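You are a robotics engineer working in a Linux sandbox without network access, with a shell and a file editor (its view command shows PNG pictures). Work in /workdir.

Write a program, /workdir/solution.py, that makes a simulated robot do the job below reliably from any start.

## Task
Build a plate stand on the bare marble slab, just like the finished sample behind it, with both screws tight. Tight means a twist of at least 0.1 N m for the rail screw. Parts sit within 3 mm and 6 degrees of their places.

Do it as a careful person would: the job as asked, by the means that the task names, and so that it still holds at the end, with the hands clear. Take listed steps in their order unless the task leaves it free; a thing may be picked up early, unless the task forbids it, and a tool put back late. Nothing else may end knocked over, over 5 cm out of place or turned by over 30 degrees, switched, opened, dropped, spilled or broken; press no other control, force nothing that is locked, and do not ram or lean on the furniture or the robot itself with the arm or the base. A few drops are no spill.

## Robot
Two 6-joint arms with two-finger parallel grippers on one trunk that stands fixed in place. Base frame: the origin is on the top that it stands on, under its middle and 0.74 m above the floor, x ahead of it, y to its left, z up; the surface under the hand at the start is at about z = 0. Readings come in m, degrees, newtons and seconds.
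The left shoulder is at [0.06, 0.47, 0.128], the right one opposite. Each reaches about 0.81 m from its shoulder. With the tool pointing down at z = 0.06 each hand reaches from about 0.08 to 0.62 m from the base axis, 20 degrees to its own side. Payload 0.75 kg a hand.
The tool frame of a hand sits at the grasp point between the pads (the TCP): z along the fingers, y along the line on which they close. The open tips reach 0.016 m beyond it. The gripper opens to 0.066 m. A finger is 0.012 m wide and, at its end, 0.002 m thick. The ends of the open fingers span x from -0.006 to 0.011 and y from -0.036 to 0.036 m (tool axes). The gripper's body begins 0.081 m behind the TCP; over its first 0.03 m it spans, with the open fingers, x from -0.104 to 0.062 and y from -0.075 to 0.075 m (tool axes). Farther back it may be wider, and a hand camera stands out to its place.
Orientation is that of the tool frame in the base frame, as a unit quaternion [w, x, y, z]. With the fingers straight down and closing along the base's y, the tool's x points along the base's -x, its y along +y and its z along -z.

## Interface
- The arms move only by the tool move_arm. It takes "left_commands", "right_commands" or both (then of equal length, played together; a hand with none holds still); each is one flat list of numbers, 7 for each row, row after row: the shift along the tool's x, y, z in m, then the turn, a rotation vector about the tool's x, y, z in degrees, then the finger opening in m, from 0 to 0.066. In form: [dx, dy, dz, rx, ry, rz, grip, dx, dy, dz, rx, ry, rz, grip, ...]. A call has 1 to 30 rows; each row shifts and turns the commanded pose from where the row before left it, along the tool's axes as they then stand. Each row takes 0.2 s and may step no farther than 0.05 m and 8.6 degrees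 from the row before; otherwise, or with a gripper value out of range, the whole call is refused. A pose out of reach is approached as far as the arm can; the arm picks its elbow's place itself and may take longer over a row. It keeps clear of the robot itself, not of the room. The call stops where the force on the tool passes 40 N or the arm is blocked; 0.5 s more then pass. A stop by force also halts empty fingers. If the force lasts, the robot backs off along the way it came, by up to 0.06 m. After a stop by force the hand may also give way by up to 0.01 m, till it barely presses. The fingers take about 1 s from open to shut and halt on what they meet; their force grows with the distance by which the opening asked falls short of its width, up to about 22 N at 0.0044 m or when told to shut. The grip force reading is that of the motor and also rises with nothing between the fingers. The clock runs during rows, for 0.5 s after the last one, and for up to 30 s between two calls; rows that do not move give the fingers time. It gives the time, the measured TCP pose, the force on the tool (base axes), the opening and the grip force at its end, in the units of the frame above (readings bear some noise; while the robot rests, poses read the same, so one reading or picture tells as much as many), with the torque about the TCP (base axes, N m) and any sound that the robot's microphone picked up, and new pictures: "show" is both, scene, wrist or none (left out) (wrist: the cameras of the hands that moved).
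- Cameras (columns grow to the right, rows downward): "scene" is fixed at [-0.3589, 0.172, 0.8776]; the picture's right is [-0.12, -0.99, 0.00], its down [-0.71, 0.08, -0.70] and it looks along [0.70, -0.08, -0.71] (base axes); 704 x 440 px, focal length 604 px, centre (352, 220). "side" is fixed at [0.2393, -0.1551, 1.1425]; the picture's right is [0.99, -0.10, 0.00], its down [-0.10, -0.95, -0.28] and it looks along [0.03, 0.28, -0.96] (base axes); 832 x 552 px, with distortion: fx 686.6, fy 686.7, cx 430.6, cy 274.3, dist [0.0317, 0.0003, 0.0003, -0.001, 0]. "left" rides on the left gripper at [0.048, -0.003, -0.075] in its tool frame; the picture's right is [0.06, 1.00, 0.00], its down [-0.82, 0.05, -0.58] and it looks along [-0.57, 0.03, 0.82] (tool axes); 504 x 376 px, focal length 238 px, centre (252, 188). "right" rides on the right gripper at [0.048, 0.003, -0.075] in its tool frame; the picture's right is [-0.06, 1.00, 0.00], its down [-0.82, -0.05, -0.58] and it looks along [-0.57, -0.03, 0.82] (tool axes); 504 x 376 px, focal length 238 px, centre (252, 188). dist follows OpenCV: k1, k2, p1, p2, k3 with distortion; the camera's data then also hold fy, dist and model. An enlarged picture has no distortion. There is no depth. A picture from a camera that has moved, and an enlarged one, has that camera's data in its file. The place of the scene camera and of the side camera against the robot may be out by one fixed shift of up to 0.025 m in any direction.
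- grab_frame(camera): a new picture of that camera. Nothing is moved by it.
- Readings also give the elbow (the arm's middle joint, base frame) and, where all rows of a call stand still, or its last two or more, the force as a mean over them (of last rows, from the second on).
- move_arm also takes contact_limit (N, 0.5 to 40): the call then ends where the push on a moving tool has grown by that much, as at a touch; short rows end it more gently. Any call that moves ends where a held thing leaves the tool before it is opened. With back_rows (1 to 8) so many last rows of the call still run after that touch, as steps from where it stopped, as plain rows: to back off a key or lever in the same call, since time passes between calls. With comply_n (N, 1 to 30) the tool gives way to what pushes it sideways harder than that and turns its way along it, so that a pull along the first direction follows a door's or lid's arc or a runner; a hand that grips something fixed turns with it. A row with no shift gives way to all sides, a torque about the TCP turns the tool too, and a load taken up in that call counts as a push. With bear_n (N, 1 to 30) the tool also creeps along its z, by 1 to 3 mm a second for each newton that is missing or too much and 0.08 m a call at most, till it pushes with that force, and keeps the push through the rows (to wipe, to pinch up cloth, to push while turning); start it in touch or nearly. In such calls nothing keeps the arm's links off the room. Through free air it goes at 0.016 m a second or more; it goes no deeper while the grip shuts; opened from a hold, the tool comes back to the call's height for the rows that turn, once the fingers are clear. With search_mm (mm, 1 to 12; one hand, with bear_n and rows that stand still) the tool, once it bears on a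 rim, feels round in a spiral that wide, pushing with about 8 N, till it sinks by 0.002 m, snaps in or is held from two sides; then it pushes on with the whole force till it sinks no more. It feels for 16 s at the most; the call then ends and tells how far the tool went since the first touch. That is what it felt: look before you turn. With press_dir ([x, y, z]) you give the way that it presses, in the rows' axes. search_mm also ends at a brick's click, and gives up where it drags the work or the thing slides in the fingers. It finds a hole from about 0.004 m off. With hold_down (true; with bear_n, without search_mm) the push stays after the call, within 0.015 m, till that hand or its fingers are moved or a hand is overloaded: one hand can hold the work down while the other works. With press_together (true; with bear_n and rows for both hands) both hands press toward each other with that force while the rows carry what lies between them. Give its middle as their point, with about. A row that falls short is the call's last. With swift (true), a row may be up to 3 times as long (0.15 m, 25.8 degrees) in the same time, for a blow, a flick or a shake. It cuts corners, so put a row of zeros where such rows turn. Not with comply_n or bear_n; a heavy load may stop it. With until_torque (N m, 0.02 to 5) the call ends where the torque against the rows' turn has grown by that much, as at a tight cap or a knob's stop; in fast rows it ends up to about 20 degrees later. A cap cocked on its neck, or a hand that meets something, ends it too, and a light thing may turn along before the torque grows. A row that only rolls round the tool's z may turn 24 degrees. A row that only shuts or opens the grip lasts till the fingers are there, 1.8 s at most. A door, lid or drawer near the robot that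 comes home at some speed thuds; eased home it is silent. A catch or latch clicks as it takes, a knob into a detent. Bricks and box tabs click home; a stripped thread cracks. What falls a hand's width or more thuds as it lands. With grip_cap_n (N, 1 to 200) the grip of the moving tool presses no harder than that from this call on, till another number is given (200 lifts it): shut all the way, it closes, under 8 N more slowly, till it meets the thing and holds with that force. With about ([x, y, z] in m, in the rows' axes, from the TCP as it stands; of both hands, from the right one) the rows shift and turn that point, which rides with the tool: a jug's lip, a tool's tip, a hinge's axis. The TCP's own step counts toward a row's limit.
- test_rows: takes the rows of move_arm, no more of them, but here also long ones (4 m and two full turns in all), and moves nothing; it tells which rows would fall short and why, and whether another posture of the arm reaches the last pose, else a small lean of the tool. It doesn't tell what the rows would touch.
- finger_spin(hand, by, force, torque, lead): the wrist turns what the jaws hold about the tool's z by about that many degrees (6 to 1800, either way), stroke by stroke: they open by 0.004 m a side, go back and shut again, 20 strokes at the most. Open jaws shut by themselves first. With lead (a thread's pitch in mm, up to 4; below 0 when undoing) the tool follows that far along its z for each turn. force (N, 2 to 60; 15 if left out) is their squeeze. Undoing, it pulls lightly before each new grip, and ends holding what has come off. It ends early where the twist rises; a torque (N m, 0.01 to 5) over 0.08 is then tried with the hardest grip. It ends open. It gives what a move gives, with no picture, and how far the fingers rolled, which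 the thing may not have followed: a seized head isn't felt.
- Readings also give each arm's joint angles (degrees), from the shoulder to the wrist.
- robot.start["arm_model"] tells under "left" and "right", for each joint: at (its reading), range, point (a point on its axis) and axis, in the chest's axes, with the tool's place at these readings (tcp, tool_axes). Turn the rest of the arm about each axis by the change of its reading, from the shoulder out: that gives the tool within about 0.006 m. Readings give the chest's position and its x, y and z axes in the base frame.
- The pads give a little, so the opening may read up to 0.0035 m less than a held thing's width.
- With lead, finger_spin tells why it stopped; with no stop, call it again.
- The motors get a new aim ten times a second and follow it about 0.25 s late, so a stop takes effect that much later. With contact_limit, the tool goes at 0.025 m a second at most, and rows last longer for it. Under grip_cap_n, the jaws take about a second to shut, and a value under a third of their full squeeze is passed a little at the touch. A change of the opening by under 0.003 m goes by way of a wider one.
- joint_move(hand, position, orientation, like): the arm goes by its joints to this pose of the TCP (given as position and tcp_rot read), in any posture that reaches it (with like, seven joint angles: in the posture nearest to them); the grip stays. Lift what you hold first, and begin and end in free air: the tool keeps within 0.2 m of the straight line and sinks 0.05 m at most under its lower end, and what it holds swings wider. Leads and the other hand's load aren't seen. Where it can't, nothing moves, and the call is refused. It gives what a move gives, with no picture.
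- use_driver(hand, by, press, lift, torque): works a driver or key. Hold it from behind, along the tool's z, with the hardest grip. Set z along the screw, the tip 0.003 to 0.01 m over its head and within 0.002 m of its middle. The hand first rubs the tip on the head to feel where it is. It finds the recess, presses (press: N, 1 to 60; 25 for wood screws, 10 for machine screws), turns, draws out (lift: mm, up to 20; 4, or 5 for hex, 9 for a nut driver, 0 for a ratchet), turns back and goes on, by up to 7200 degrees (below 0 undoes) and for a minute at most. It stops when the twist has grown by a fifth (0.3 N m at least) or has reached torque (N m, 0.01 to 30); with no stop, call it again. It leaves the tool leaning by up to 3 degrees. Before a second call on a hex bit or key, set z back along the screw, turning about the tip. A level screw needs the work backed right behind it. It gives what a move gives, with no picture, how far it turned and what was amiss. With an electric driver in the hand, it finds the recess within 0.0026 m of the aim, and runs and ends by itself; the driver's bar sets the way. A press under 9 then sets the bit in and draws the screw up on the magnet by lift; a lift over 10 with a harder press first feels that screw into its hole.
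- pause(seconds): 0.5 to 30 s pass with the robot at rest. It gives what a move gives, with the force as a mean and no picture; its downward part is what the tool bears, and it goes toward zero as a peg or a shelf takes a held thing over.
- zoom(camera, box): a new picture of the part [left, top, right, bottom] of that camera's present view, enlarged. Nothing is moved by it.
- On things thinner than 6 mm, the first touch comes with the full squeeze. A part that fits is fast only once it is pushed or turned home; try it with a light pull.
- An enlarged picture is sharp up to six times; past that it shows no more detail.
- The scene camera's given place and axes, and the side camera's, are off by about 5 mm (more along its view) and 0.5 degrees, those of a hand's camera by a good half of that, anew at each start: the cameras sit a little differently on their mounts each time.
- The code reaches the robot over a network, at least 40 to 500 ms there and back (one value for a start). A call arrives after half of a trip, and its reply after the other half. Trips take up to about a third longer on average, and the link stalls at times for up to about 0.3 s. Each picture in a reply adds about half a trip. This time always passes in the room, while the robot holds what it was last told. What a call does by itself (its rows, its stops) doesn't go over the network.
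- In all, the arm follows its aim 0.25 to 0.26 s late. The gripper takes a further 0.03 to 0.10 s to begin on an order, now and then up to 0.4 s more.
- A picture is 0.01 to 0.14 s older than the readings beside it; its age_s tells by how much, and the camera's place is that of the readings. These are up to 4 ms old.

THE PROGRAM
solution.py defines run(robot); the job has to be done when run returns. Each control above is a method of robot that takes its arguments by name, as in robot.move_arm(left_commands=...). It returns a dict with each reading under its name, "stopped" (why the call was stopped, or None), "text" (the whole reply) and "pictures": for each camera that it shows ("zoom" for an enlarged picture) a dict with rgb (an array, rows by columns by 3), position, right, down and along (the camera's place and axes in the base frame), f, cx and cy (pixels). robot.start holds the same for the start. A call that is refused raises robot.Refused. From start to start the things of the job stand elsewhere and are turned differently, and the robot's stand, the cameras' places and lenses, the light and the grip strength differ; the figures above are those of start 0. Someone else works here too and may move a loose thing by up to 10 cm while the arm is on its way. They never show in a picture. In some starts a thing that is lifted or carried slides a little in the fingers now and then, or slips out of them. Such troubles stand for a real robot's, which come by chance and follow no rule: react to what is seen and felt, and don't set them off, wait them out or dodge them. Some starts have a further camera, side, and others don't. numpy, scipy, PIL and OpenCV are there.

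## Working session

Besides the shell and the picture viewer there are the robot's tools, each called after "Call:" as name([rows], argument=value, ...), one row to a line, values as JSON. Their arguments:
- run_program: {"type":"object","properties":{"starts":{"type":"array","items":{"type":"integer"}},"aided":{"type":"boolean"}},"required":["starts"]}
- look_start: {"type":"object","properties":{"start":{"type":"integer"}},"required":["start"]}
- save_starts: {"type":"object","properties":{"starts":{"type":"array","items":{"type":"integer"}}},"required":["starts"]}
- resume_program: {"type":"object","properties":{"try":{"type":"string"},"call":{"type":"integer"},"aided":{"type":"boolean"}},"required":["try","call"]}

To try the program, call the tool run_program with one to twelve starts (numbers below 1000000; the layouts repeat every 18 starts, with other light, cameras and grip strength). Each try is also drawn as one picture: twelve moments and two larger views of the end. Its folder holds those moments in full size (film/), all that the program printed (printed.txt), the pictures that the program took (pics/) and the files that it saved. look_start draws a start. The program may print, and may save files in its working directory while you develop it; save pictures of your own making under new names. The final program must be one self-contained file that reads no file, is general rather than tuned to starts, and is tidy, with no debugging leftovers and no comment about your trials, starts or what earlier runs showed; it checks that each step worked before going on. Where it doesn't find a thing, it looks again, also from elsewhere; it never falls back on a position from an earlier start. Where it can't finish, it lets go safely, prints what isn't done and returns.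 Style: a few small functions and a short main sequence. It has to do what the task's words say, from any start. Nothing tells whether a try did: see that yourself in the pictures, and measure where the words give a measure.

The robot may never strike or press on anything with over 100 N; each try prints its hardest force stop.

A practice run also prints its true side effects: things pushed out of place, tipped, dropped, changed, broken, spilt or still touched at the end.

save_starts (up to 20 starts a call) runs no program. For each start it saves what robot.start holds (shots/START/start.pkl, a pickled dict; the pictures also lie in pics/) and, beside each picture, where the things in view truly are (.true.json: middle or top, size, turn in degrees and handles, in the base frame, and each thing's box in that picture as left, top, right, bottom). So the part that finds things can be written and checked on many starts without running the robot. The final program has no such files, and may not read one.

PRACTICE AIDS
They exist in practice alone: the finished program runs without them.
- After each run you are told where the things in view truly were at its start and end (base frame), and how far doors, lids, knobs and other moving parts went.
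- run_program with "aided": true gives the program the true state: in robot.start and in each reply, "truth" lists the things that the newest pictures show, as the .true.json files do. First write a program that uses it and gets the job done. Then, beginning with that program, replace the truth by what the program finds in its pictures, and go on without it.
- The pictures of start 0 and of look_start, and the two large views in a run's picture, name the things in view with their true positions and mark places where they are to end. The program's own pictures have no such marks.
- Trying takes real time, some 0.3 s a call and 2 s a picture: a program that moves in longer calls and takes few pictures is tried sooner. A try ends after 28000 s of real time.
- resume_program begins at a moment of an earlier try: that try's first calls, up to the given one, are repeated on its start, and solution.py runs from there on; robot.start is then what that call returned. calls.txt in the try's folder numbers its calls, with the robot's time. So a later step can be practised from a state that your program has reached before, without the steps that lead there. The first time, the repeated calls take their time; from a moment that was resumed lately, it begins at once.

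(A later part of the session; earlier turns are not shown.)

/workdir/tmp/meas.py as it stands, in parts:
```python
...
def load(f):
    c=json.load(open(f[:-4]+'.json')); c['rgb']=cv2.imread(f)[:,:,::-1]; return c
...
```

View /workdir/tmp/a.png

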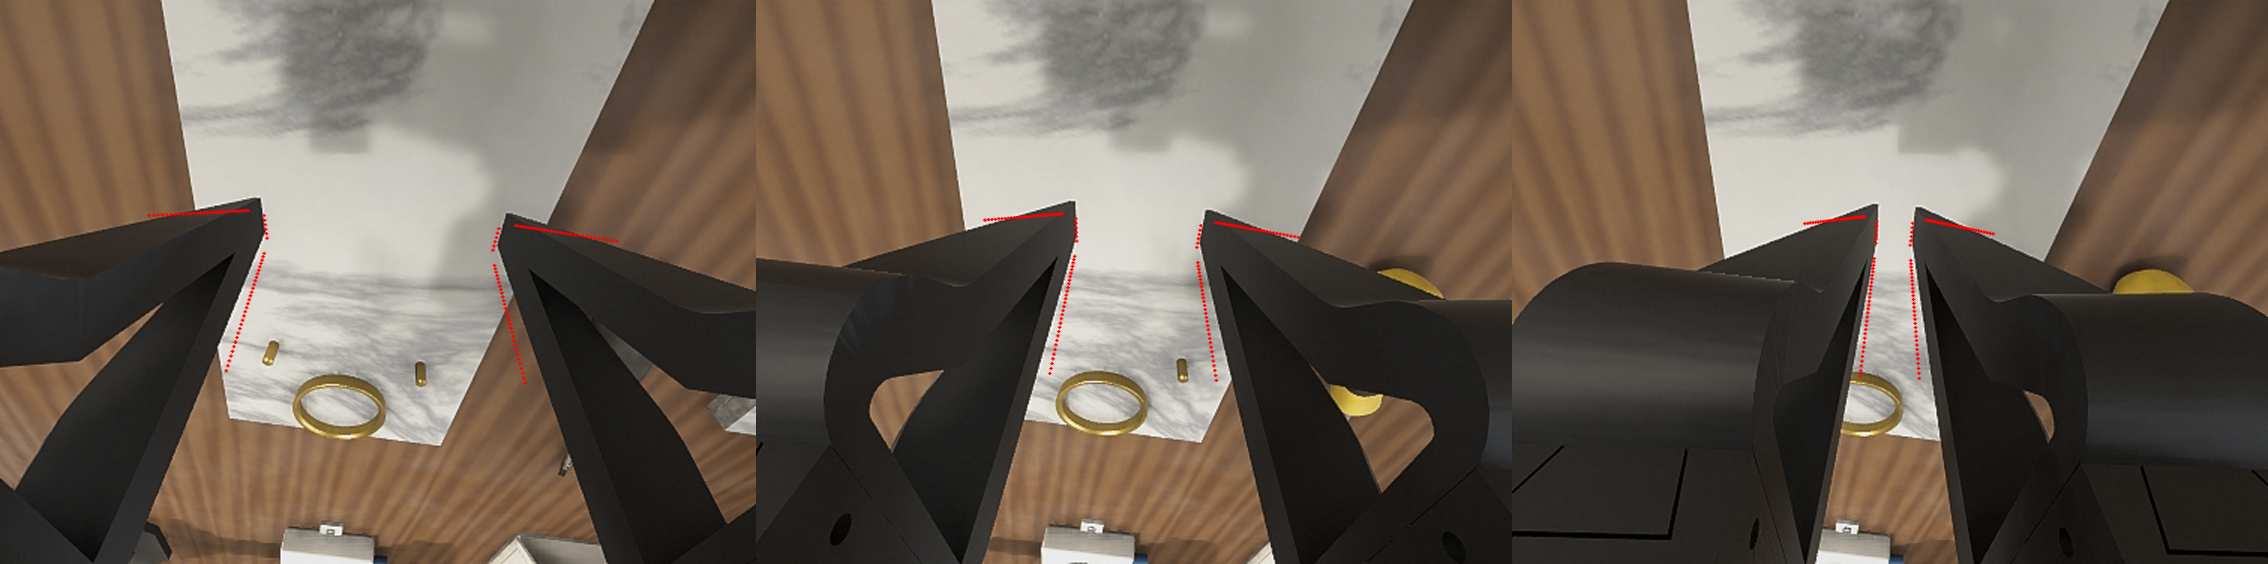

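```bash
cd /workdir; ls; ls tmp; cat tmp/kin.py; cat tmp/ef.py; cat solution.py
```

```text
pics
runs
shots
solution.py
start0
tmp
a.png
an1.py
an2.py
an3.py
an4.py
an5.py
an6.py
an7.py
an8.py
an9.py
b.png
cal.pkl
ef.py
f0.png
f5.png
kin.py
meas.py
mont.py
plot.py
pnp0.pkl
pnp5.pkl
sheet.py
sheet0.png
sheet1.png
sheet2.png
sheet2.py
import numpy as np
from scipy.spatial.transform import Rotation as Rot
def rx(a): c,s=np.cos(a),np.sin(a); return np.array([[1,0,0],[0,c,-s],[0,s,c]])
def ry(a): c,s=np.cos(a),np.sin(a); return np.array([[c,0,s],[0,1,0],[-s,0,c]])
def rz(a): c,s=np.cos(a),np.sin(a); return np.array([[c,-s,0],[s,c,0],[0,0,1]])
SH=np.array([0.06,0.47,0.1279])
RT=np.array([[0,0,1.],[0,1,0],[-1,0,0]])
def fk(q,full=False):
    R0=rz(-q[0]); R1=R0@ry(q[1]); e=SH+R1@[0.05955,0,0.3]
    R2=R1@ry(q[2]-np.pi/2); w=e+R2@[0.3,0,0]
    R3=R2@rx(-q[3]); R4=R3@ry(q[4]); R5=R4@rx(-q[5])
    p=w+R5@[0.1998,0,0]
    if full: return p,R5@RT,[SH,SH,e,w,w,w],[-R0[:,2],R1[:,1],R2[:,1],-R3[:,0],R4[:,1],-R5[:,0]]
    return p,R5@RT
def jac(q):
    p,R,P,A=fk(q,True)
    return np.array([np.r_[np.cross(a,p-o),a] for o,a in zip(P,A)]).T
def ik(p,R,q):
    q=np.array(q,float)
    for i in range(20):
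        p0,R0=fk(q); e=np.r_[p-p0,Rot.from_matrix(R@R0.T).as_rotvec()]
        q+=np.linalg.solve(jac(q),e)
        if np.abs(e).max()<1e-7: break
    return q
def pose(r,h='left'):
    q=r[h+'_tcp_rot']; return np.array(r[h+'_position']),Rot.from_quat([q[1],q[2],q[3],q[0]]).as_matrix()
def qs(r,h='left'): return np.radians(np.delete(r[h+'_joint angles'],2))
import numpy as np,cv2
from scipy.spatial.transform import Rotation as Rot
from scipy.ndimage import map_coordinates
def T(R=np.eye(3),p=(0,0,0)):
    M=np.eye(4);M[:3,:3]=R;M[:3,3]=p;return M
def expm(x): return T(Rot.from_rotvec(x[3:]).as_matrix(),x[:3])
def logm(M): return np.r_[M[:3,3],Rot.from_matrix(M[:3,:3]).as_rotvec()]
inv=np.linalg.inv
def app(M,P): return P@M[:3,:3].T+M[:3,3]
class View:
    def __init__(s,c,mask=None):
        R=np.array([c['right'],c['down'],c['along']]).T; u,_,v=np.linalg.svd(R)
        s.T=T(u@v,c['position']); s.f=c['f']; s.c=np.array([c['cx'],c['cy']])-.5; s.rgb=np.ascontiguousarray(c['rgb'])
        x=cv2.GaussianBlur(s.rgb.astype('f'),(0,0),0.7)
        s.ch=np.stack([x.mean(2)/128,(x[...,0]-x[...,2])/64]); s.mask=np.ones(x.shape[:2],bool) if mask is None else mask
    def px(s,P): return P[...,:2]/P[...,2:]*s.f+s.c
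def line(a,b,out,w,step=0.004):
    a,b=np.array(a,float),np.array(b,float);n=max(2,int(np.linalg.norm(b-a)/step)); t=(np.arange(n)[:,None]+.5)/n
    return np.c_[a+t*(b-a),np.tile(np.r_[(b-a)/np.linalg.norm(b-a),out,w],(n,1))]
def circle(c,r,w,n=16):
    a=np.arange(n)*2*np.pi/n; o=np.c_[np.cos(a),np.sin(a),0*a]
    return np.c_[c+r*o,-o[:,1],o[:,0],0*a,o,np.tile(w,(n,1))]
def rect(a,b,z,w,step=0.004):
    return np.vstack([line((-a,-b,z),(a,-b,z),(0,-1,0),w,step),line((-a,b,z),(a,b,z),(0,1,0),w,step),line((-a,-b,z),(-a,b,z),(-1,0,0),w,step),line((a,-b,z),(a,b,z),(1,0,0),w,step)])
def find(v,M,E,reach):
    P=app(M,E[:,:3]); ok=P[:,2]>0.02; P[~ok,2]=1
    u=v.px(P); t=v.px(P+1e-4*E[:,3:6]@M[:3,:3].T)-u; o=v.px(P+1e-4*E[:,6:9]@M[:3,:3].T)-u
    n=np.c_[t[:,1],-t[:,0]]/np.linalg.norm(t,axis=1)[:,None]; n*=np.sign((n*o).sum(1))[:,None]
    s=np.arange(-reach-1,reach+1.01,.5); X=u[:,None]+s[None,:,None]*n[:,None]
    pr=sum(E[:,9+k,None]*map_coordinates(v.ch[k],[X[...,1],X[...,0]],order=1) for k in range(2))
    m=map_coordinates(v.mask.astype('u1'),[X[...,1],X[...,0]],order=0)>0
    g=(pr[:,2:]-pr[:,:-2])*(m[:,2:]&m[:,:-2]); s=s[1:-1]
    i=np.argmax(g[:,1:-1]*np.exp(-.5*(s[1:-1]/reach)**2),1)+1; k=np.arange(len(i))
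    a,b,c=g[k,i-1],g[k,i],g[k,i+1]; ok&=(b>0.03)&(b>=a)&(b>=c)&(a!=0)&(c!=0)&m[:,m.shape[1]//2]
    d=s[i]+.25*(a-c)/np.minimum(a-2*b+c,-1e-9)
    return ok,u+d[:,None]*n,n,b,m[:,m.shape[1]//2]
def fit(v,M,E,reaches,sig=(.03,.1)):
    M0=M.copy()
    for reach in reaches:
        ok,U,n,b,vis=find(v,M,E,reach)
        for sc in (reach/2,reach/4,reach/6):
            P=app(M,E[ok,:3]); r=((v.px(P)-U[ok])*n[ok]).sum(1)
            g=np.c_[n[ok],-(n[ok]*P[:,:2]).sum(1)/P[:,2]]*v.f/P[:,2:]
            J=np.c_[g,np.cross(P,g)]; w=1/(1+(r/max(sc,.3))**2)**2/max(sc,.3)**2
            W=np.diag(np.repeat(1/np.array(sig)**2,3)); H=J.T@(J*w[:,None])+W
            M=expm(-np.linalg.solve(H,J.T@(w*r)+W@logm(M@inv(M0))))@M
    return M,r,ok,U,vis,H
def draw(v,M,E,k=2):
    im=cv2.resize(v.rgb[:,:,::-1],None,fx=k,fy=k,interpolation=cv2.INTER_CUBIC)
    P=app(M,E[:,:3]); u=(v.px(P[P[:,2]>.02])+.5)*k-.5
    for p in u[np.abs(u).max(1)<4000]: cv2.circle(im,tuple((p*8).astype(int)),8,(0,0,255),-1,cv2.LINE_AA,3)
    return im
def slab(ri=0.003,ro=0.0048,rr=0.0295,rn=0.0265,h=0.026,xi=.042,yi=.134,yr=-.12):
    return np.vstack([rect(.075,.155,.02,(-1,0))]+[circle((x,yi,.02),ri,(1,0)) for x in(-xi,xi)]+[circle((x,yi,.02),ro,(0,-1)) for x in(-xi,xi)])
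def openmask():
    m=np.ones((376,504),'u1')
    cv2.fillPoly(m,[np.array(p) for p in([(0,172),(178,124),(186,155),(95,376),(0,376)],[(504,192),(334,134),(324,165),(400,376),(504,376)])],0); return m>0
import numpy as np
from scipy.spatial.transform import Rotation as Rot
def rx(a): c,s=np.cos(a),np.sin(a); return np.array([[1,0,0],[0,c,-s],[0,s,c]])
def ry(a): c,s=np.cos(a),np.sin(a); return np.array([[c,0,s],[0,1,0],[-s,0,c]])
def rz(a): c,s=np.cos(a),np.sin(a); return np.array([[c,-s,0],[s,c,0],[0,0,1]])
SH=np.array([0.06,0.47,0.1279])
RT=np.array([[0,0,1.],[0,1,0],[-1,0,0]])
def fk(q,full=False):
    R0=rz(-q[0]); R1=R0@ry(q[1]); e=SH+R1@[0.05955,0,0.3]
    R2=R1@ry(q[2]-np.pi/2); w=e+R2@[0.3,0,0]
    R3=R2@rx(-q[3]); R4=R3@ry(q[4]); R5=R4@rx(-q[5])
    p=w+R5@[0.1998,0,0]
    if full: return p,R5@RT,[SH,SH,e,w,w,w],[-R0[:,2],R1[:,1],R2[:,1],-R3[:,0],R4[:,1],-R5[:,0]]
    return p,R5@RT
def jac(q):
    p,R,P,A=fk(q,True)
    return np.array([np.r_[np.cross(a,p-o),a] for o,a in zip(P,A)]).T
def ik(p,R,q):
    q=np.array(q,float)
    for i in range(20):
        p0,R0=fk(q); e=np.r_[p-p0,Rot.from_matrix(R@R0.T).as_rotvec()]
        q+=np.linalg.solve(jac(q),e)
        if np.abs(e).max()<1e-7: break
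    return q
def pose(r,h='left'):
    q=r[h+'_tcp_rot']; return np.array(r[h+'_position']),Rot.from_quat([q[1],q[2],q[3],q[0]]).as_matrix()
def qs(r,h='left'): return np.radians(np.delete(r[h+'_joint angles'],2))
import pickle
np.set_printoptions(suppress=True,linewidth=200,precision=2)
def ori(yaw,pitch,roll=0):
    return Rot.from_euler('z',yaw,degrees=True).as_matrix()@Rot.from_euler('y',-pitch,degrees=True).as_matrix()@Rot.from_euler('x',roll,degrees=True).as_matrix()@np.diag([-1.,1,-1])
def best(r):
    q=qs(r); pm,Rm=pose(r); p,R=fk(q)
    W=np.r_[[1/1e-4]*3,[1/7e-4]*3,[1/5e-4]*6]
    A=np.vstack([jac(q),np.eye(6)]); b=np.r_[pm-p,Rot.from_matrix(Rm@R.T).as_rotvec(),np.zeros(6)]
    return q+np.linalg.lstsq(A*W[:,None],b*W,rcond=None)[0]
def grav(q):
    p,R,P,A=fk(q,True)
    ms=[(0.8,(P[1]+P[2])/2,1),(0.8,(P[2]+P[3])/2,2),(0.9,(P[3]*.55+p*.45),5)]
    return np.array([sum(m*np.cross(c-P[j],[0,0,-9.8])@A[j] for m,c,k in ms if k>=j) for j in range(6)])
def band(q):
    g=grav(q); return -np.radians([0,.145,.14,.5,.5,0])*g, np.radians(np.array([.2,.17,.5,.2,.3,.18])+np.array([0,.085,0,0,0,0])*abs(g))
def run(robot):
    r=robot.start; log=[]
    cmd=ik(pose(r)[0]+[0,0,.004],np.diag([-1.,1,-1]),qs(r)); q=best(r)
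    def go(path,tag,g=0.066,show='none'):
        nonlocal cmd,q
        rows=[]
        for qq in path:
            p0,R0=fk(cmd);p1,R1=fk(qq); cmd=np.array(qq)
            rows+=[*(R0.T@(p1-p0)),*Rot.from_matrix(R0.T@R1).as_rotvec(degrees=True),g]
        r=robot.move_arm(left_commands=[float(x) for x in rows],show=show); r.pop('truth',0)
        log.append((tag,cmd.copy(),r)); q=best(r)
        if r['stopped']: print(r['stopped'])
    def ramp(c,n): return [cmd+(c-cmd)*(i+1)/n for i in range(n)]
    def tip(q): p,R=fk(q); return p+R[:,2]*.05
    def to(P,y,pi,**k):
        q0=ik(np.array(P),ori(y,pi),np.radians([np.degrees(np.arctan2(.47-P[1],P[0]-.06)),10,90,0,80,0]))
        go(ramp(q0+band(q0)[0],int(np.degrees(abs(q0-cmd).max())/4)+2),'to',**k); return q0
    rng=np.random.default_rng(1)
    to((0.3,0.3,0.2),-30,0)
    for k,(P,y,pi) in enumerate([((0.31,0.13,0.14),-90,0),((0.39,-0.045,0.14),-70,25)]):
        q0=to(P,y,pi)
        for i in range(8):
            qd=ik(np.array(P)+rng.uniform(-.01,.01,3),ori(y,pi),q0); b,h=band(qd); out=[]
            for it in range(5):
                e=qd-q
                if it>=2:
                    J=jac(q); J[:3]+=np.cross(J[3:].T,fk(q)[1][:,2]*.05).T
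                    e=np.zeros(6); e[3:5]=np.linalg.solve(J[:2,3:5],(tip(qd)-tip(q))[:2])
                s=np.sign(e)*(abs(e)>np.radians(.06))
                go(ramp(q+e+b+s*h,3),('servo',k,i,it))
                out.append((tip(q)-tip(qd))*1000)
            print(k,*out)
            out=[]
            for it in range(5):
                p,R=fk(qd); qd=ik(p-[0,0,.002],R,qd); e=qd-q; s=np.sign(e)*(abs(e)>np.radians(.06))
                go(ramp(qd+b+s*h,2),('down',k,i,it)); out.append((tip(q)-tip(qd))*1000)
            print('   down',*out)
    to((0.35,0.03,0.08),-90,0)
    for g in (.066,.05,.035,.022,.01,0):
        go([cmd]*3,('finger',g),g,show='wrist')
        log.append((('zoom',g),cmd,robot.zoom(camera='left',box=[168,100,336,226])))
        if g in(.066,.01):
            to((0.35,0.03,0.12),-90,0,g=g)
            z=robot.zoom(camera='scene',box=[340,130,460,290])
            to((0.35,0.03,0.12),0,0,g=g)
            z=robot.zoom(camera='scene',box=[340,130,460,290])
            to((0.35,0.03,0.08),-90,0,g=g)
    pickle.dump((robot.start,log),open('log.pkl','wb'))
```

```bash
cd /workdir; cat tmp/an5.py | head -60; echo ------; cat tmp/an3.py | head -40; echo -----; cat tmp/an8.py; echo -----; cat tmp/an9.py; cat tmp/mont.py; ls runs runs/*/ | head -60
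```

```text
import pickle,sys; sys.path.insert(0,'tmp')
from kin import *
from plot import *
np.set_printoptions(suppress=True,linewidth=200,precision=2)
def best(r):
    q=qs(r); pm,Rm=pose(r); p,R=fk(q)
    W=np.r_[[1/1e-4]*3,[1/7e-4]*3,[1/5e-4]*6]
    A=np.vstack([jac(q),np.eye(6)]); b=np.r_[pm-p,Rot.from_matrix(Rm@R.T).as_rotvec(),np.zeros(6)]
    return q+np.linalg.lstsq(A*W[:,None],b*W,rcond=None)[0]
if __name__=='__main__':
  PP={}
  for j,s in enumerate([0,9,13]):
    st,log=pickle.load(open(f'runs/004_start{s}/log.pkl','rb'))
    Q=np.degrees([best(r) for _,_,r in log]); C=np.degrees([c for _,c,_ in log]); K=np.array([t[1] for t,_,_ in log]); ty=np.array([t[0] for t,_,_ in log])
    for i in range(6):
        X=[];Y=[]
        for k in range(5):
            idx=np.where((K==k)&(ty=='step'))[0]
            X.append(Q[idx,i]-Q[idx-1,i]);Y.append(C[idx,i]-Q[idx,i])
        PP[i,j]=panel(Y,xs=X,h=200,w=560,title=f'joint {i}',lines=False)
    idx=np.where(ty=='hold')[0]
    print(s,'hold1',np.sqrt(((Q[idx[::2]]-Q[idx[::2]-1])**2).mean(0)),'hold10',np.sqrt(((Q[idx[1::2]]-Q[idx[1::2]-1])**2).mean(0)))
  save('tmp/a.png',[PP[i,j] for i in range(6) for j in range(3)],3)
------
import pickle,sys; sys.path.insert(0,'tmp')
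from kin import *
from ef import *
from scipy.optimize import least_squares
np.set_printoptions(suppress=True,linewidth=200)
def grav(q):
    p,R,P,A=fk(q,True)
    ms=[(0.8,(P[1]+P[2])/2,1),(0.8,(P[2]+P[3])/2,2),(0.9,(P[3]*.55+p*.45),5)]
    return np.array([sum(m*np.cross(c-P[j],[0,0,-9.8])@A[j] for m,c,k in ms if k>=j) for j in range(6)])
blocks=dict(off=(6,.05),mount=(6,[.003]*3+[.005]*3),slab=(3,[.02,.02,.05]),sag=(6,.01),tool=(6,[.005]*3+[.05]*3),base=(6,[.01]*3+[.05]*3),gain=(6,.02),wrot=(3,.05),sc=(12,.02))
def run(s,use):
    D=pickle.load(open(f'tmp/pnp{s}.pkl','rb'))
    data=[]
    for r,C,M,H,med in D:
        pm,Rm=pose(r); G=T(Rm,pm); data.append((qs(r),C,M,np.linalg.cholesky(inv(inv(H)+np.diag([1e-4**2]*3+[1e-4**2]*3))).T,grav(qs(r))))
    X=np.array([inv(T(*pose(r)[::-1]))@C for r,C,*_ in D]); X0=T(Rot.from_matrix(X[:,:3,:3]).mean().as_matrix(),X[:,:3,3].mean(0))
    sg=np.concatenate([np.broadcast_to(blocks[k][1],blocks[k][0]) for k in use])
    def un(x):
        d={k:np.zeros(v[0]) for k,v in blocks.items()};i=0
        for k in use: d[k]=x[i:i+blocks[k][0]]; i+=blocks[k][0]
        return d
    def res(x,raw=False):
        d=un(x);o=[]
        for q,C,M,L,g in data:
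            G=C@inv(X0); F=T(*fk(q)[::-1]); Ft=T(*fk(q+d['off']+d['sag']*g+d['gain']*(q-[.9,.2,1.4,0,1.3,0])+d['sc'][:6]*np.sin(q)+d['sc'][6:]*np.cos(q))[::-1])
            Gt=expm(d['base'])@Ft@inv(F)@G@expm(d['tool'])
            Gt[:3,:3]=Rot.from_rotvec(d['wrot']).as_matrix()@Gt[:3,:3]
            Ct=Gt@X0@expm(d['mount'])
            S=T(rz(d['slab'][2]),[.35+d['slab'][0],d['slab'][1],0])
            if raw:
                Gm=S@inv(M)@inv(X0@expm(d['mount'])); o.append(np.r_[(Gm-Gt)[:3,3]*1000,Rot.from_matrix(Gm[:3,:3]@Gt[:3,:3].T).as_rotvec(degrees=True)])
            else: o.append(L@logm(M@inv(inv(Ct)@S)))
        return np.array(o) if raw else np.r_[np.ravel(o),x/sg]
    f=least_squares(res,np.zeros(len(sg)),x_scale=sg)
    print(s,use,'chi',np.sqrt(np.mean(f.fun**2)).round(2),'res',res(f.x,True).std(0).round(2))
    for k in use:
        v=un(f.x)[k]; print('     ',k,(v*([1000]*3+[57.3]*3 if k in('mount','tool','base') else [1000,1000,57.3] if k=='slab' else 57.3)).round(2))
    return res(f.x,True)
if __name__=='__main__':
  for use in (['off','mount'],['off','mount','sag'],['off','mount','sag','slab'],['off','mount','sag','slab','tool'],['off','mount','sag','slab','wrot'],['off','mount','sag','slab','tool','base','gain']):
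-----
import pickle,sys; sys.path.insert(0,'tmp')
from kin import *
from ef import *
from an3 import grav
from scipy.optimize import least_squares
np.set_printoptions(suppress=True,linewidth=200,precision=2)
def model(g):
    ri,ro,xi,yi,yr,rr,rn,h,a,b,yp,rp,hp=g
    E=[line((-a,-b,.02),(a,-b,.02),(0,-1,0),(-1,0),.00401*a/.075),line((-a,b,.02),(a,b,.02),(0,1,0),(-1,0),.00401*a/.075),line((-a,-b,.02),(-a,b,.02),(-1,0,0),(-1,0),.00401*b/.155),line((a,-b,.02),(a,b,.02),(1,0,0),(-1,0),.00401*b/.155)]
    E+=[circle((x,yi,.02),ri,(1,0)) for x in(-xi,xi)]+[circle((x,yi,.02),ro,(0,-1)) for x in(-xi,xi)]
    E+=[circle((0,yr,h),rr,(0,-1),32)[17:],circle((0,yr,h),rn,(0,1),32)[1:16],circle((0,yr,.02),rr,(0,-1),32)[1:16],circle((0,yr,.02),rn,(0,1),32)[17:]]
    return np.vstack(E),np.concatenate([[i]*len(e) for i,e in enumerate(E)])
g0=np.array([.003,.0048,.042,.134,-.12,.0305,.0275,.027,.075,.155,-.074,.003,.032])
out={}
for s in (0,5):
    D=pickle.load(open(f'tmp/pnp{s}.pkl','rb')); st=pickle.load(open(f'shots/{s}/start.pkl','rb'))
    X=np.array([inv(T(*pose(r)[::-1]))@C for r,C,*_ in D]); X0=T(Rot.from_matrix(X[:,:3,:3]).mean().as_matrix(),X[:,:3,3].mean(0)); print(X0.round(4).tolist())
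    E,gid=model(g0); data=[]
    for r,C,M,H,med in D:
        v=View(r['pictures']['left'],openmask()); ok,U,n,b,vis=find(v,M,E,3); ok&=b>.06
        G=C@inv(X0); data.append((v,ok,U,n,ik(G[:3,3],G[:3,:3],qs(r))))
    sg=np.r_[[.05]*6,[.003]*3,[.005]*3,[1e-6]*3,[.001]*8,[1e-7]*5,.3,.01,[.003]*2,[1e-3]*3]
    def res(x,raw=False):
        E,_=model(g0+x[15:28]); o=[]
        for v,ok,U,n,q in data:
            C=T(*fk(q+x[:6]+np.r_[0,x[30:32],0,0,0]*grav(q))[::-1])@X0@expm(x[6:12]); M=inv(C)@T(rz(x[14]),[.35+x[12],x[13],0])
            P=app(M,E[ok,:3]); u=P[:,:2]/P[:,2:]; u=u*(1+x[29]*.01+x[32]*(u**2).sum(1)[:,None]*.01)
            o.append(((u*v.f+v.c-U[ok])*n[ok]).sum(1)-x[28]*E[ok,9])
        return o if raw else np.r_[np.concatenate(o)/.3/3,x/sg]
    sg[12:15]=1e-4
    f=least_squares(res,np.zeros(len(sg)),x_scale=sg); f=least_squares(res,f.x,x_scale=sg,loss='cauchy',f_scale=1); x=f.x
    print('off',np.degrees(x[:6]),'mount',x[6:9]*1000,np.degrees(x[9:12]),'geom',(g0+x[15:28])*1000,'bias',x[28:30],'sag',np.degrees(x[30:32]))
    o=res(x,True); print('median abs per view',np.array([np.median(abs(a)) for a in o]))
    g=np.concatenate([gid[d[1]] for d in data]); a=np.concatenate(o); print('group median',np.array([np.median(a[g==i]) for i in range(gid.max()+1)]),np.array([np.median(abs(a[g==i])) for i in range(gid.max()+1)]))
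    out[s]=(X0,x)
pickle.dump(out,open('tmp/cal.pkl','wb'))
-----
import pickle,sys; sys.path.insert(0,'tmp')
from kin import *
from ef import *
from scipy.optimize import least_squares
np.set_printoptions(suppress=True,linewidth=200,precision=2)
X0,x=pickle.load(open('tmp/cal.pkl','rb'))[0]; X=X0@expm(x[6:12])
st,log=pickle.load(open('runs/005_start0/log.pkl','rb'))
op={t[1]:r['left_opening'] for t,c,r in log if t[0]=='finger'}; print(op)
Z={t[1]:r['pictures']['zoom'] for t,c,r in log if t[0]=='zoom'}; N={t[1]:r['pictures']['left'] for t,c,r in log if t[0]=='finger'}
pts={'near':{.05:[(583,98.5),(953,122.5)],.035:[(1648-1512+504*0,478-376),(1906-1512,494-376)],.022:[(688.5-504,857-752),(851.5-504,868-752)],.01:[(1740.5-1512,860-752),(1814.5-1512,865-752)]},
 'far':{.05:[(589-504,542-376),(938.5-504,562-376)],.035:[(1650-1512,546-376),(1895-1512,560-376)],.022:[(688.5-504,924-752),(841-504,933-752)],.01:[(1738.5-1512,927-752),(1807-1512,932-752)]}}
pts['near'][.05]=[(583-504,98.5),(953-504,122.5)]
for k,d in pts.items():
    def res(p):
        o=[]
        for g,uv in d.items():
            v=View(Z[g])
            for s,u in zip((-1,1),uv): o+=list(v.px(app(inv(X),np.array([p[0],s*(op[g]/2+p[1])+p[3],p[2]])))-u)
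        return o
    f=least_squares(res,[0,0,.016,0],x_scale=.001); print(k,f.x*1000,f.fun)
def model(p,g):
    E=[]
    for s in(-1,1):
        P=lambda i:np.array([p[i],s*(g/2+p[i+1]),p[i+2]])
        for a,b,o,n in[(P(0),P(3),(0,0,1),6),(P(3),P(6),(-1,0,0),30),(P(9),P(12),(1,0,0),30)]:
            t=(np.arange(n)[:,None]+.5)/n*.84+.08
            E.append(np.c_[a+t*(b-a),np.tile(np.r_[(b-a)/np.linalg.norm(b-a),np.array(o),1,0],(n,1))])
    return np.vstack(E)
p0=np.array([.005,0,.016,-.005,0,.016,-.02,.002,-.024, .005,.002,.016,.016,.015,-.014])
ims=[]
for g in(.066,.035,.01):
    v=View(N[g]); ims.append(draw(v,inv(X),model(p0,op[g]),1.5))
cv2.imwrite('tmp/a.png',np.hstack(ims))
#!/usr/bin/env python3
import sys,numpy as np,cv2,os
out=sys.argv[1]; cols=int(sys.argv[2]); w=int(sys.argv[3]); fs=sys.argv[4:]
ims=[]
for f in fs:
    im=cv2.imread(f); h=int(round(w*im.shape[0]/im.shape[1]))
    im=cv2.resize(im,(w,h),interpolation=cv2.INTER_AREA if w<im.shape[1] else cv2.INTER_CUBIC)
    cv2.putText(im,os.path.basename(f)[:-4],(4,14),0,0.5,(0,0,255),1)
    ims.append(im)
H=max(i.shape[0] for i in ims)
ims=[np.pad(i,((0,H-i.shape[0]),(0,0),(0,0))) for i in ims]
while len(ims)%cols: ims.append(np.zeros_like(ims[0]))
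cv2.imwrite(out,np.vstack([np.hstack(ims[i:i+cols]) for i in range(0,len(ims),cols)]))
runs:
002_start0
003_start0
003_start5
004_start0
004_start13
004_start9
005_start0

runs/002_start0/:
calls.txt
film
film.png
pics
printed.txt
solution.py

runs/003_start0/:
calls.txt
film
film.png
log.pkl
pics
printed.txt
solution.py

runs/003_start5/:
calls.txt
film
film.png
log.pkl
pics
printed.txt
solution.py

runs/004_start0/:
calls.txt
film
film.png
log.pkl
pics
printed.txt
solution.py

runs/004_start13/:
calls.txt
film
film.png
log.pkl
pics
printed.txt
solution.py

runs/004_start9/:
calls.txt
film
film.png
log.pkl
pics
printed.txt
```

View /workdir/start0/pics/000_scene.png

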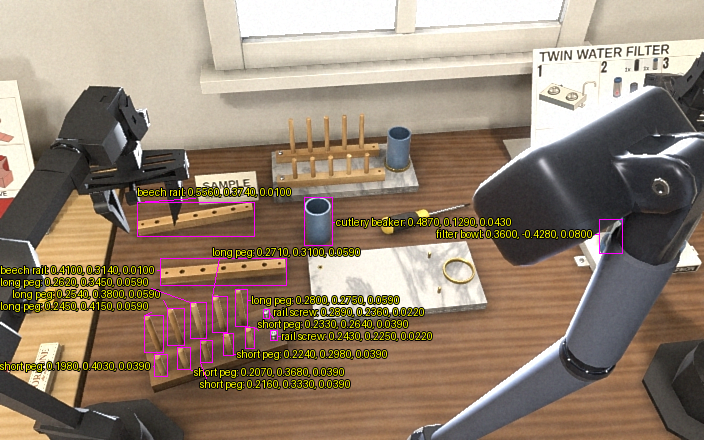

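View /workdir/start0/pics/000_side.png

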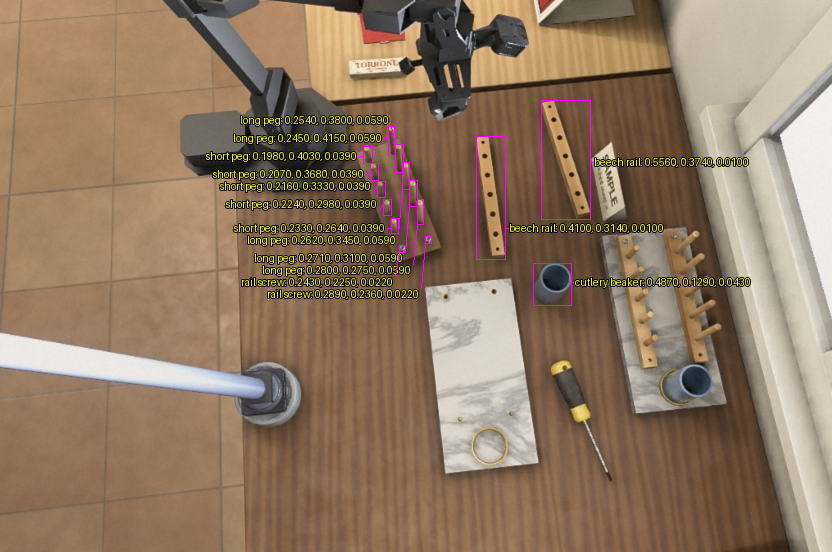

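```bash
cd /workdir; cat shots/0/pics/000_scene.true.json | head -c 5000; ls shots/0/pics; python3 -c "
import pickle
s=pickle.load(open('shots/0/start.pkl','rb')); print(s.keys())"
```

```text
{"time_s": 0.0, "things": [{"name": "beech rail", "centre": [0.41, 0.314, 0.01], "size": [0.23, 0.022, 0.02], "yaw": 90.0, "tilt": 0, "foot_top_z": [0.0, 0.02], "box": [160, 258, 286, 285]}, {"name": "short peg", "centre": [0.198, 0.403, 0.039], "size": [0.01, 0.01, 0.065], "yaw": 104.0, "tilt": 0, "foot_top_z": [0.006, 0.071], "box": [154, 354, 167, 376]}, {"name": "short peg", "centre": [0.207, 0.368, 0.039], "size": [0.01, 0.01, 0.065], "yaw": 104.0, "tilt": 0, "foot_top_z": [0.006, 0.071], "box": [177, 347, 190, 369]}, {"name": "short peg", "centre": [0.216, 0.333, 0.039], "size": [0.01, 0.01, 0.065], "yaw": 104.0, "tilt": 0, "foot_top_z": [0.006, 0.071], "box": [200, 340, 212, 362]}, {"name": "short peg", "centre": [0.224, 0.298, 0.039], "size": [0.01, 0.01, 0.065], "yaw": 104.0, "tilt": 0, "foot_top_z": [0.006, 0.071], "box": [223, 333, 233, 355]}, {"name": "short peg", "centre": [0.233, 0.264, 0.039], "size": [0.01, 0.01, 0.065], "yaw": 104.0, "tilt": 0, "foot_top_z": [0.006, 0.071], "box": [245, 327, 254, 348]}, {"name": "beech rail", "centre": [0.556, 0.374, 0.01], "size": [0.23, 0.022, 0.02], "yaw": -83.0, "tilt": 0, "foot_top_z": [0.0, 0.02], "box": [137, 202, 254, 236]}, {"name": "long peg", "centre": [0.245, 0.415, 0.059], "size": [0.01, 0.01, 0.105], "yaw": 104.0, "tilt": 0, "foot_top_z": [0.006, 0.111], "box": [144, 315, 163, 352]}, {"name": "long peg", "centre": [0.254, 0.38, 0.059], "size": [0.01, 0.01, 0.105], "yaw": 104.0, "tilt": 0, "foot_top_z": [0.006, 0.111], "box": [167, 308, 184, 345]}, {"name": "long peg", "centre": [0.262, 0.345, 0.059], "size": [0.01,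 0.01, 0.105], "yaw": 104.0, "tilt": 0, "foot_top_z": [0.006, 0.111], "box": [190, 302, 206, 338]}, {"name": "long peg", "centre": [0.271, 0.31, 0.059], "size": [0.01, 0.01, 0.105], "yaw": 104.0, "tilt": 0, "foot_top_z": [0.006, 0.111], "box": [212, 296, 227, 332]}, {"name": "long peg", "centre": [0.28, 0.275, 0.059], "size": [0.01, 0.01, 0.105], "yaw": 104.0, "tilt": 0, "foot_top_z": [0.006, 0.111], "box": [235, 289, 247, 326]}, {"name": "cutlery beaker", "centre": [0.487, 0.129, 0.043], "size": [0.05, 0.05, 0.085], "yaw": -62.0, "tilt": 0, "foot_top_z": [0.0, 0.085], "box": [304, 197, 332, 245]}, {"name": "rail screw", "centre": [0.243, 0.225, 0.022], "size": [0.011, 0.011, 0.032], "yaw": 104.0, "tilt": 0, "foot_top_z": [0.006, 0.038], "box": [270, 330, 277, 340]}, {"name": "rail screw", "centre": [0.289, 0.236, 0.022], "size": [0.011, 0.011, 0.032], "yaw": 104.0, "tilt": 0, "foot_top_z": [0.006, 0.038], "box": [263, 309, 269, 318]}, {"name": "filter bowl", "centre": [0.36, -0.428, 0.08], "size": [0.059, 0.059, 0.102], "yaw": -90.0, "tilt": 0, "foot_top_z": [0.028, 0.131], "box": [599, 219, 622, 253]}]}000_left.json
000_left.png
000_left.true.json
000_right.json
000_right.png
000_right.true.json
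000_scene.json
000_scene.png
000_scene.true.json
000_side.json
000_side.png
000_side.true.json
dict_keys(['stopped', 'text', 'clock', 'left_position', 'left_tcp_rot', 'left_ft_force', 'left_wrist_torque', 'left_opening', 'left_gripper_force', 'left_joint angles', 'left_elbow', 'right_position', 'right_tcp_rot', 'right_ft_force', 'right_wrist_torque', 'right_opening', 'right_gripper_force', 'right_joint angles', 'right_elbow', 'chest position', 'chest axes', 'pictures', 'arm_model'])
```

```bash
cd /workdir; python3 tmp/mont.py tmp/a.png 4 440 $(for i in 1 2 3 6 7 8 9 10 12 13 15 16; do echo shots/$i/pics/000_scene.png; done); ls runs/003_start0/pics | head -50; python3 - <<'E'
import json,pickle,numpy as np
for i in range(18):
    import glob
    th={}
    for f in glob.glob(f'shots/{i}/pics/*.true.json'):
        for t in json.load(open(f))['things']:
            th[(t['name'],tuple(t['centre']))]=t
    s=pickle.load(open(f'shots/{i}/start.pkl','rb'))
    print(i,s['left_position'],[(k[0][:6],k[1],t['yaw']) for k,t in th.items() if 'peg' not in k[0] and 'filter' not in k[0] and 'screw' not in k[0]])
E
```

```text
000_left.json
000_left.png
000_right.json
000_right.png
000_scene.json
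000_scene.png
000_side.json
000_side.png
119_left.json
119_left.png
120_left.json
120_left.png
121_left.json
121_left.png
123_left.json
123_left.png
124_left.json
124_left.png
125_left.json
125_left.png
127_left.json
127_left.png
128_left.json
128_left.png
129_left.json
129_left.png
130_left.json
130_left.png
132_left.json
132_left.png
133_left.json
133_left.png
134_left.json
134_left.png
135_left.json
135_left.png
137_left.json
137_left.png
138_left.json
138_left.png
139_left.json
139_left.png
140_left.json
140_left.png
142_left.json
142_left.png
143_left.json
143_left.png
144_left.json
144_left.png
0 [0.3251, 0.3895, 0.2468] [('beech ', (0.41, 0.314, 0.01), 90.0), ('beech ', (0.556, 0.374, 0.01), -83.0), ('cutler', (0.487, 0.129, 0.043), -62.0)]
1 [0.3234, 0.4783, 0.2346] [('beech ', (0.41, 0.288, 0.01), -79.0), ('beech ', (0.561, 0.346, 0.01), -100.0), ('cutler', (0.512, 0.102, 0.043), -29.0), ('bare m', (0.35, 0.0, 0.016), -90.0)]
2 [0.3307, 0.4167, 0.3055] [('beech ', (0.082, 0.241, 0.01), -112.0), ('beech ', (0.464, 0.287, 0.01), -106.0), ('cutler', (0.491, 0.096, 0.043), 83.0)]
3 [0.2896, 0.4293, 0.3083] [('beech ', (0.369, 0.336, 0.01), -80.0), ('beech ', (0.501, 0.375, 0.01), -70.0), ('cutler', (0.537, 0.137, 0.043), 82.0), ('bare m', (0.35, 0.0, 0.016), -90.0)]
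4 [0.3645, 0.443, 0.2961] [('beech ', (0.39, 0.305, 0.01), -90.0), ('beech ', (0.515, 0.365, 0.01), 116.0), ('cutler', (0.491, 0.203, 0.043), 139.0), ('bare m', (0.35, 0.0, 0.016), -90.0)]
5 [0.3602, 0.4806, 0.3016] [('beech ', (0.361, 0.354, 0.01), -94.0), ('beech ', (0.505, 0.309, 0.01), -71.0), ('cutler', (0.491, 0.115, 0.043), -62.0)]
6 [0.3445, 0.4114, 0.2824] [('beech ', (0.236, 0.393, 0.01), 64.0), ('beech ', (0.539, 0.296, 0.01), -85.0), ('cutler', (0.483, 0.119, 0.043), -61.0)]
7 [0.2943, 0.43, 0.3322] [('beech ', (0.524, 0.302, 0.01), 107.0), ('beech ', (0.404, 0.311, 0.01), -83.0), ('cutler', (0.545, 0.123, 0.043), 69.0), ('bare m', (0.35, 0.0, 0.016), -90.0)]
8 [0.3355, 0.4711, 0.2615] [('beech ', (0.374, 0.387, 0.01), 94.0), ('beech ', (0.543, 0.38, 0.01), -71.0), ('cutler', (0.43, 0.216, 0.043), 29.0)]
9 [0.2841, 0.3075, 0.3041] [('beech ', (0.312, 0.397, 0.01), -97.0), ('beech ', (0.402, 0.431, 0.01), -92.0), ('cutler', (0.389, 0.232, 0.043), -122.0)]
10 [0.2828, 0.3079, 0.3397] [('beech ', (0.163, 0.13, 0.01), -60.0), ('beech ', (0.531, 0.31, 0.01), -92.0), ('cutler', (0.414, 0.271, 0.043), 158.0)]
11 [0.3472, 0.4149, 0.308] [('beech ', (0.357, 0.329, 0.01), -110.0), ('beech ', (0.476, 0.318, 0.01), -70.0), ('cutler', (0.518, 0.149, 0.043), -29.0), ('bare m', (0.35, 0.0, 0.016), -90.0)]
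12 [0.2733, 0.3164, 0.3415] [('beech ', (0.483, 0.345, 0.01), 42.0), ('beech ', (0.129, 0.123, 0.01), 79.0), ('cutler', (0.531, 0.118, 0.043), 162.0)]
13 [0.2901, 0.3021, 0.3294] [('beech ', (0.241, 0.297, 0.01), 104.0), ('beech ', (0.369, 0.375, 0.01), 62.0), ('cutler', (0.419, 0.185, 0.043), 97.0)]
14 [0.3643, 0.412, 0.2379] [('beech ', (0.35, 0.306, 0.01), -90.0), ('beech ', (0.462, 0.376, 0.01), 75.0), ('cutler', (0.483, 0.117, 0.043), -61.0), ('bare m', (0.35, 0.0, 0.016), -90.0)]
15 [0.2618, 0.4057, 0.3094] [('beech ', (0.144, 0.225, 0.01), 58.0), ('beech ', (0.536, 0.348, 0.01), 68.0), ('cutler', (0.509, 0.159, 0.043), 107.0)]
16 [0.3851, 0.4136, 0.2741] [('beech ', (0.434, 0.301, 0.01), -83.0), ('beech ', (0.498, 0.327, 0.01), -95.0), ('cutler', (0.161, 0.162, 0.043), -171.0), ('bare m', (0.35, 0.0, 0.016), -90.0)]
17 [0.3187, 0.4813, 0.2379] [('beech ', (0.226, 0.381, 0.01), -100.0), ('beech ', (0.498, 0.278, 0.01), -56.0), ('cutler', (0.491, 0.129, 0.043), -168.0), ('bare m', (0.35, 0.0, 0.016), -90.0)]
```

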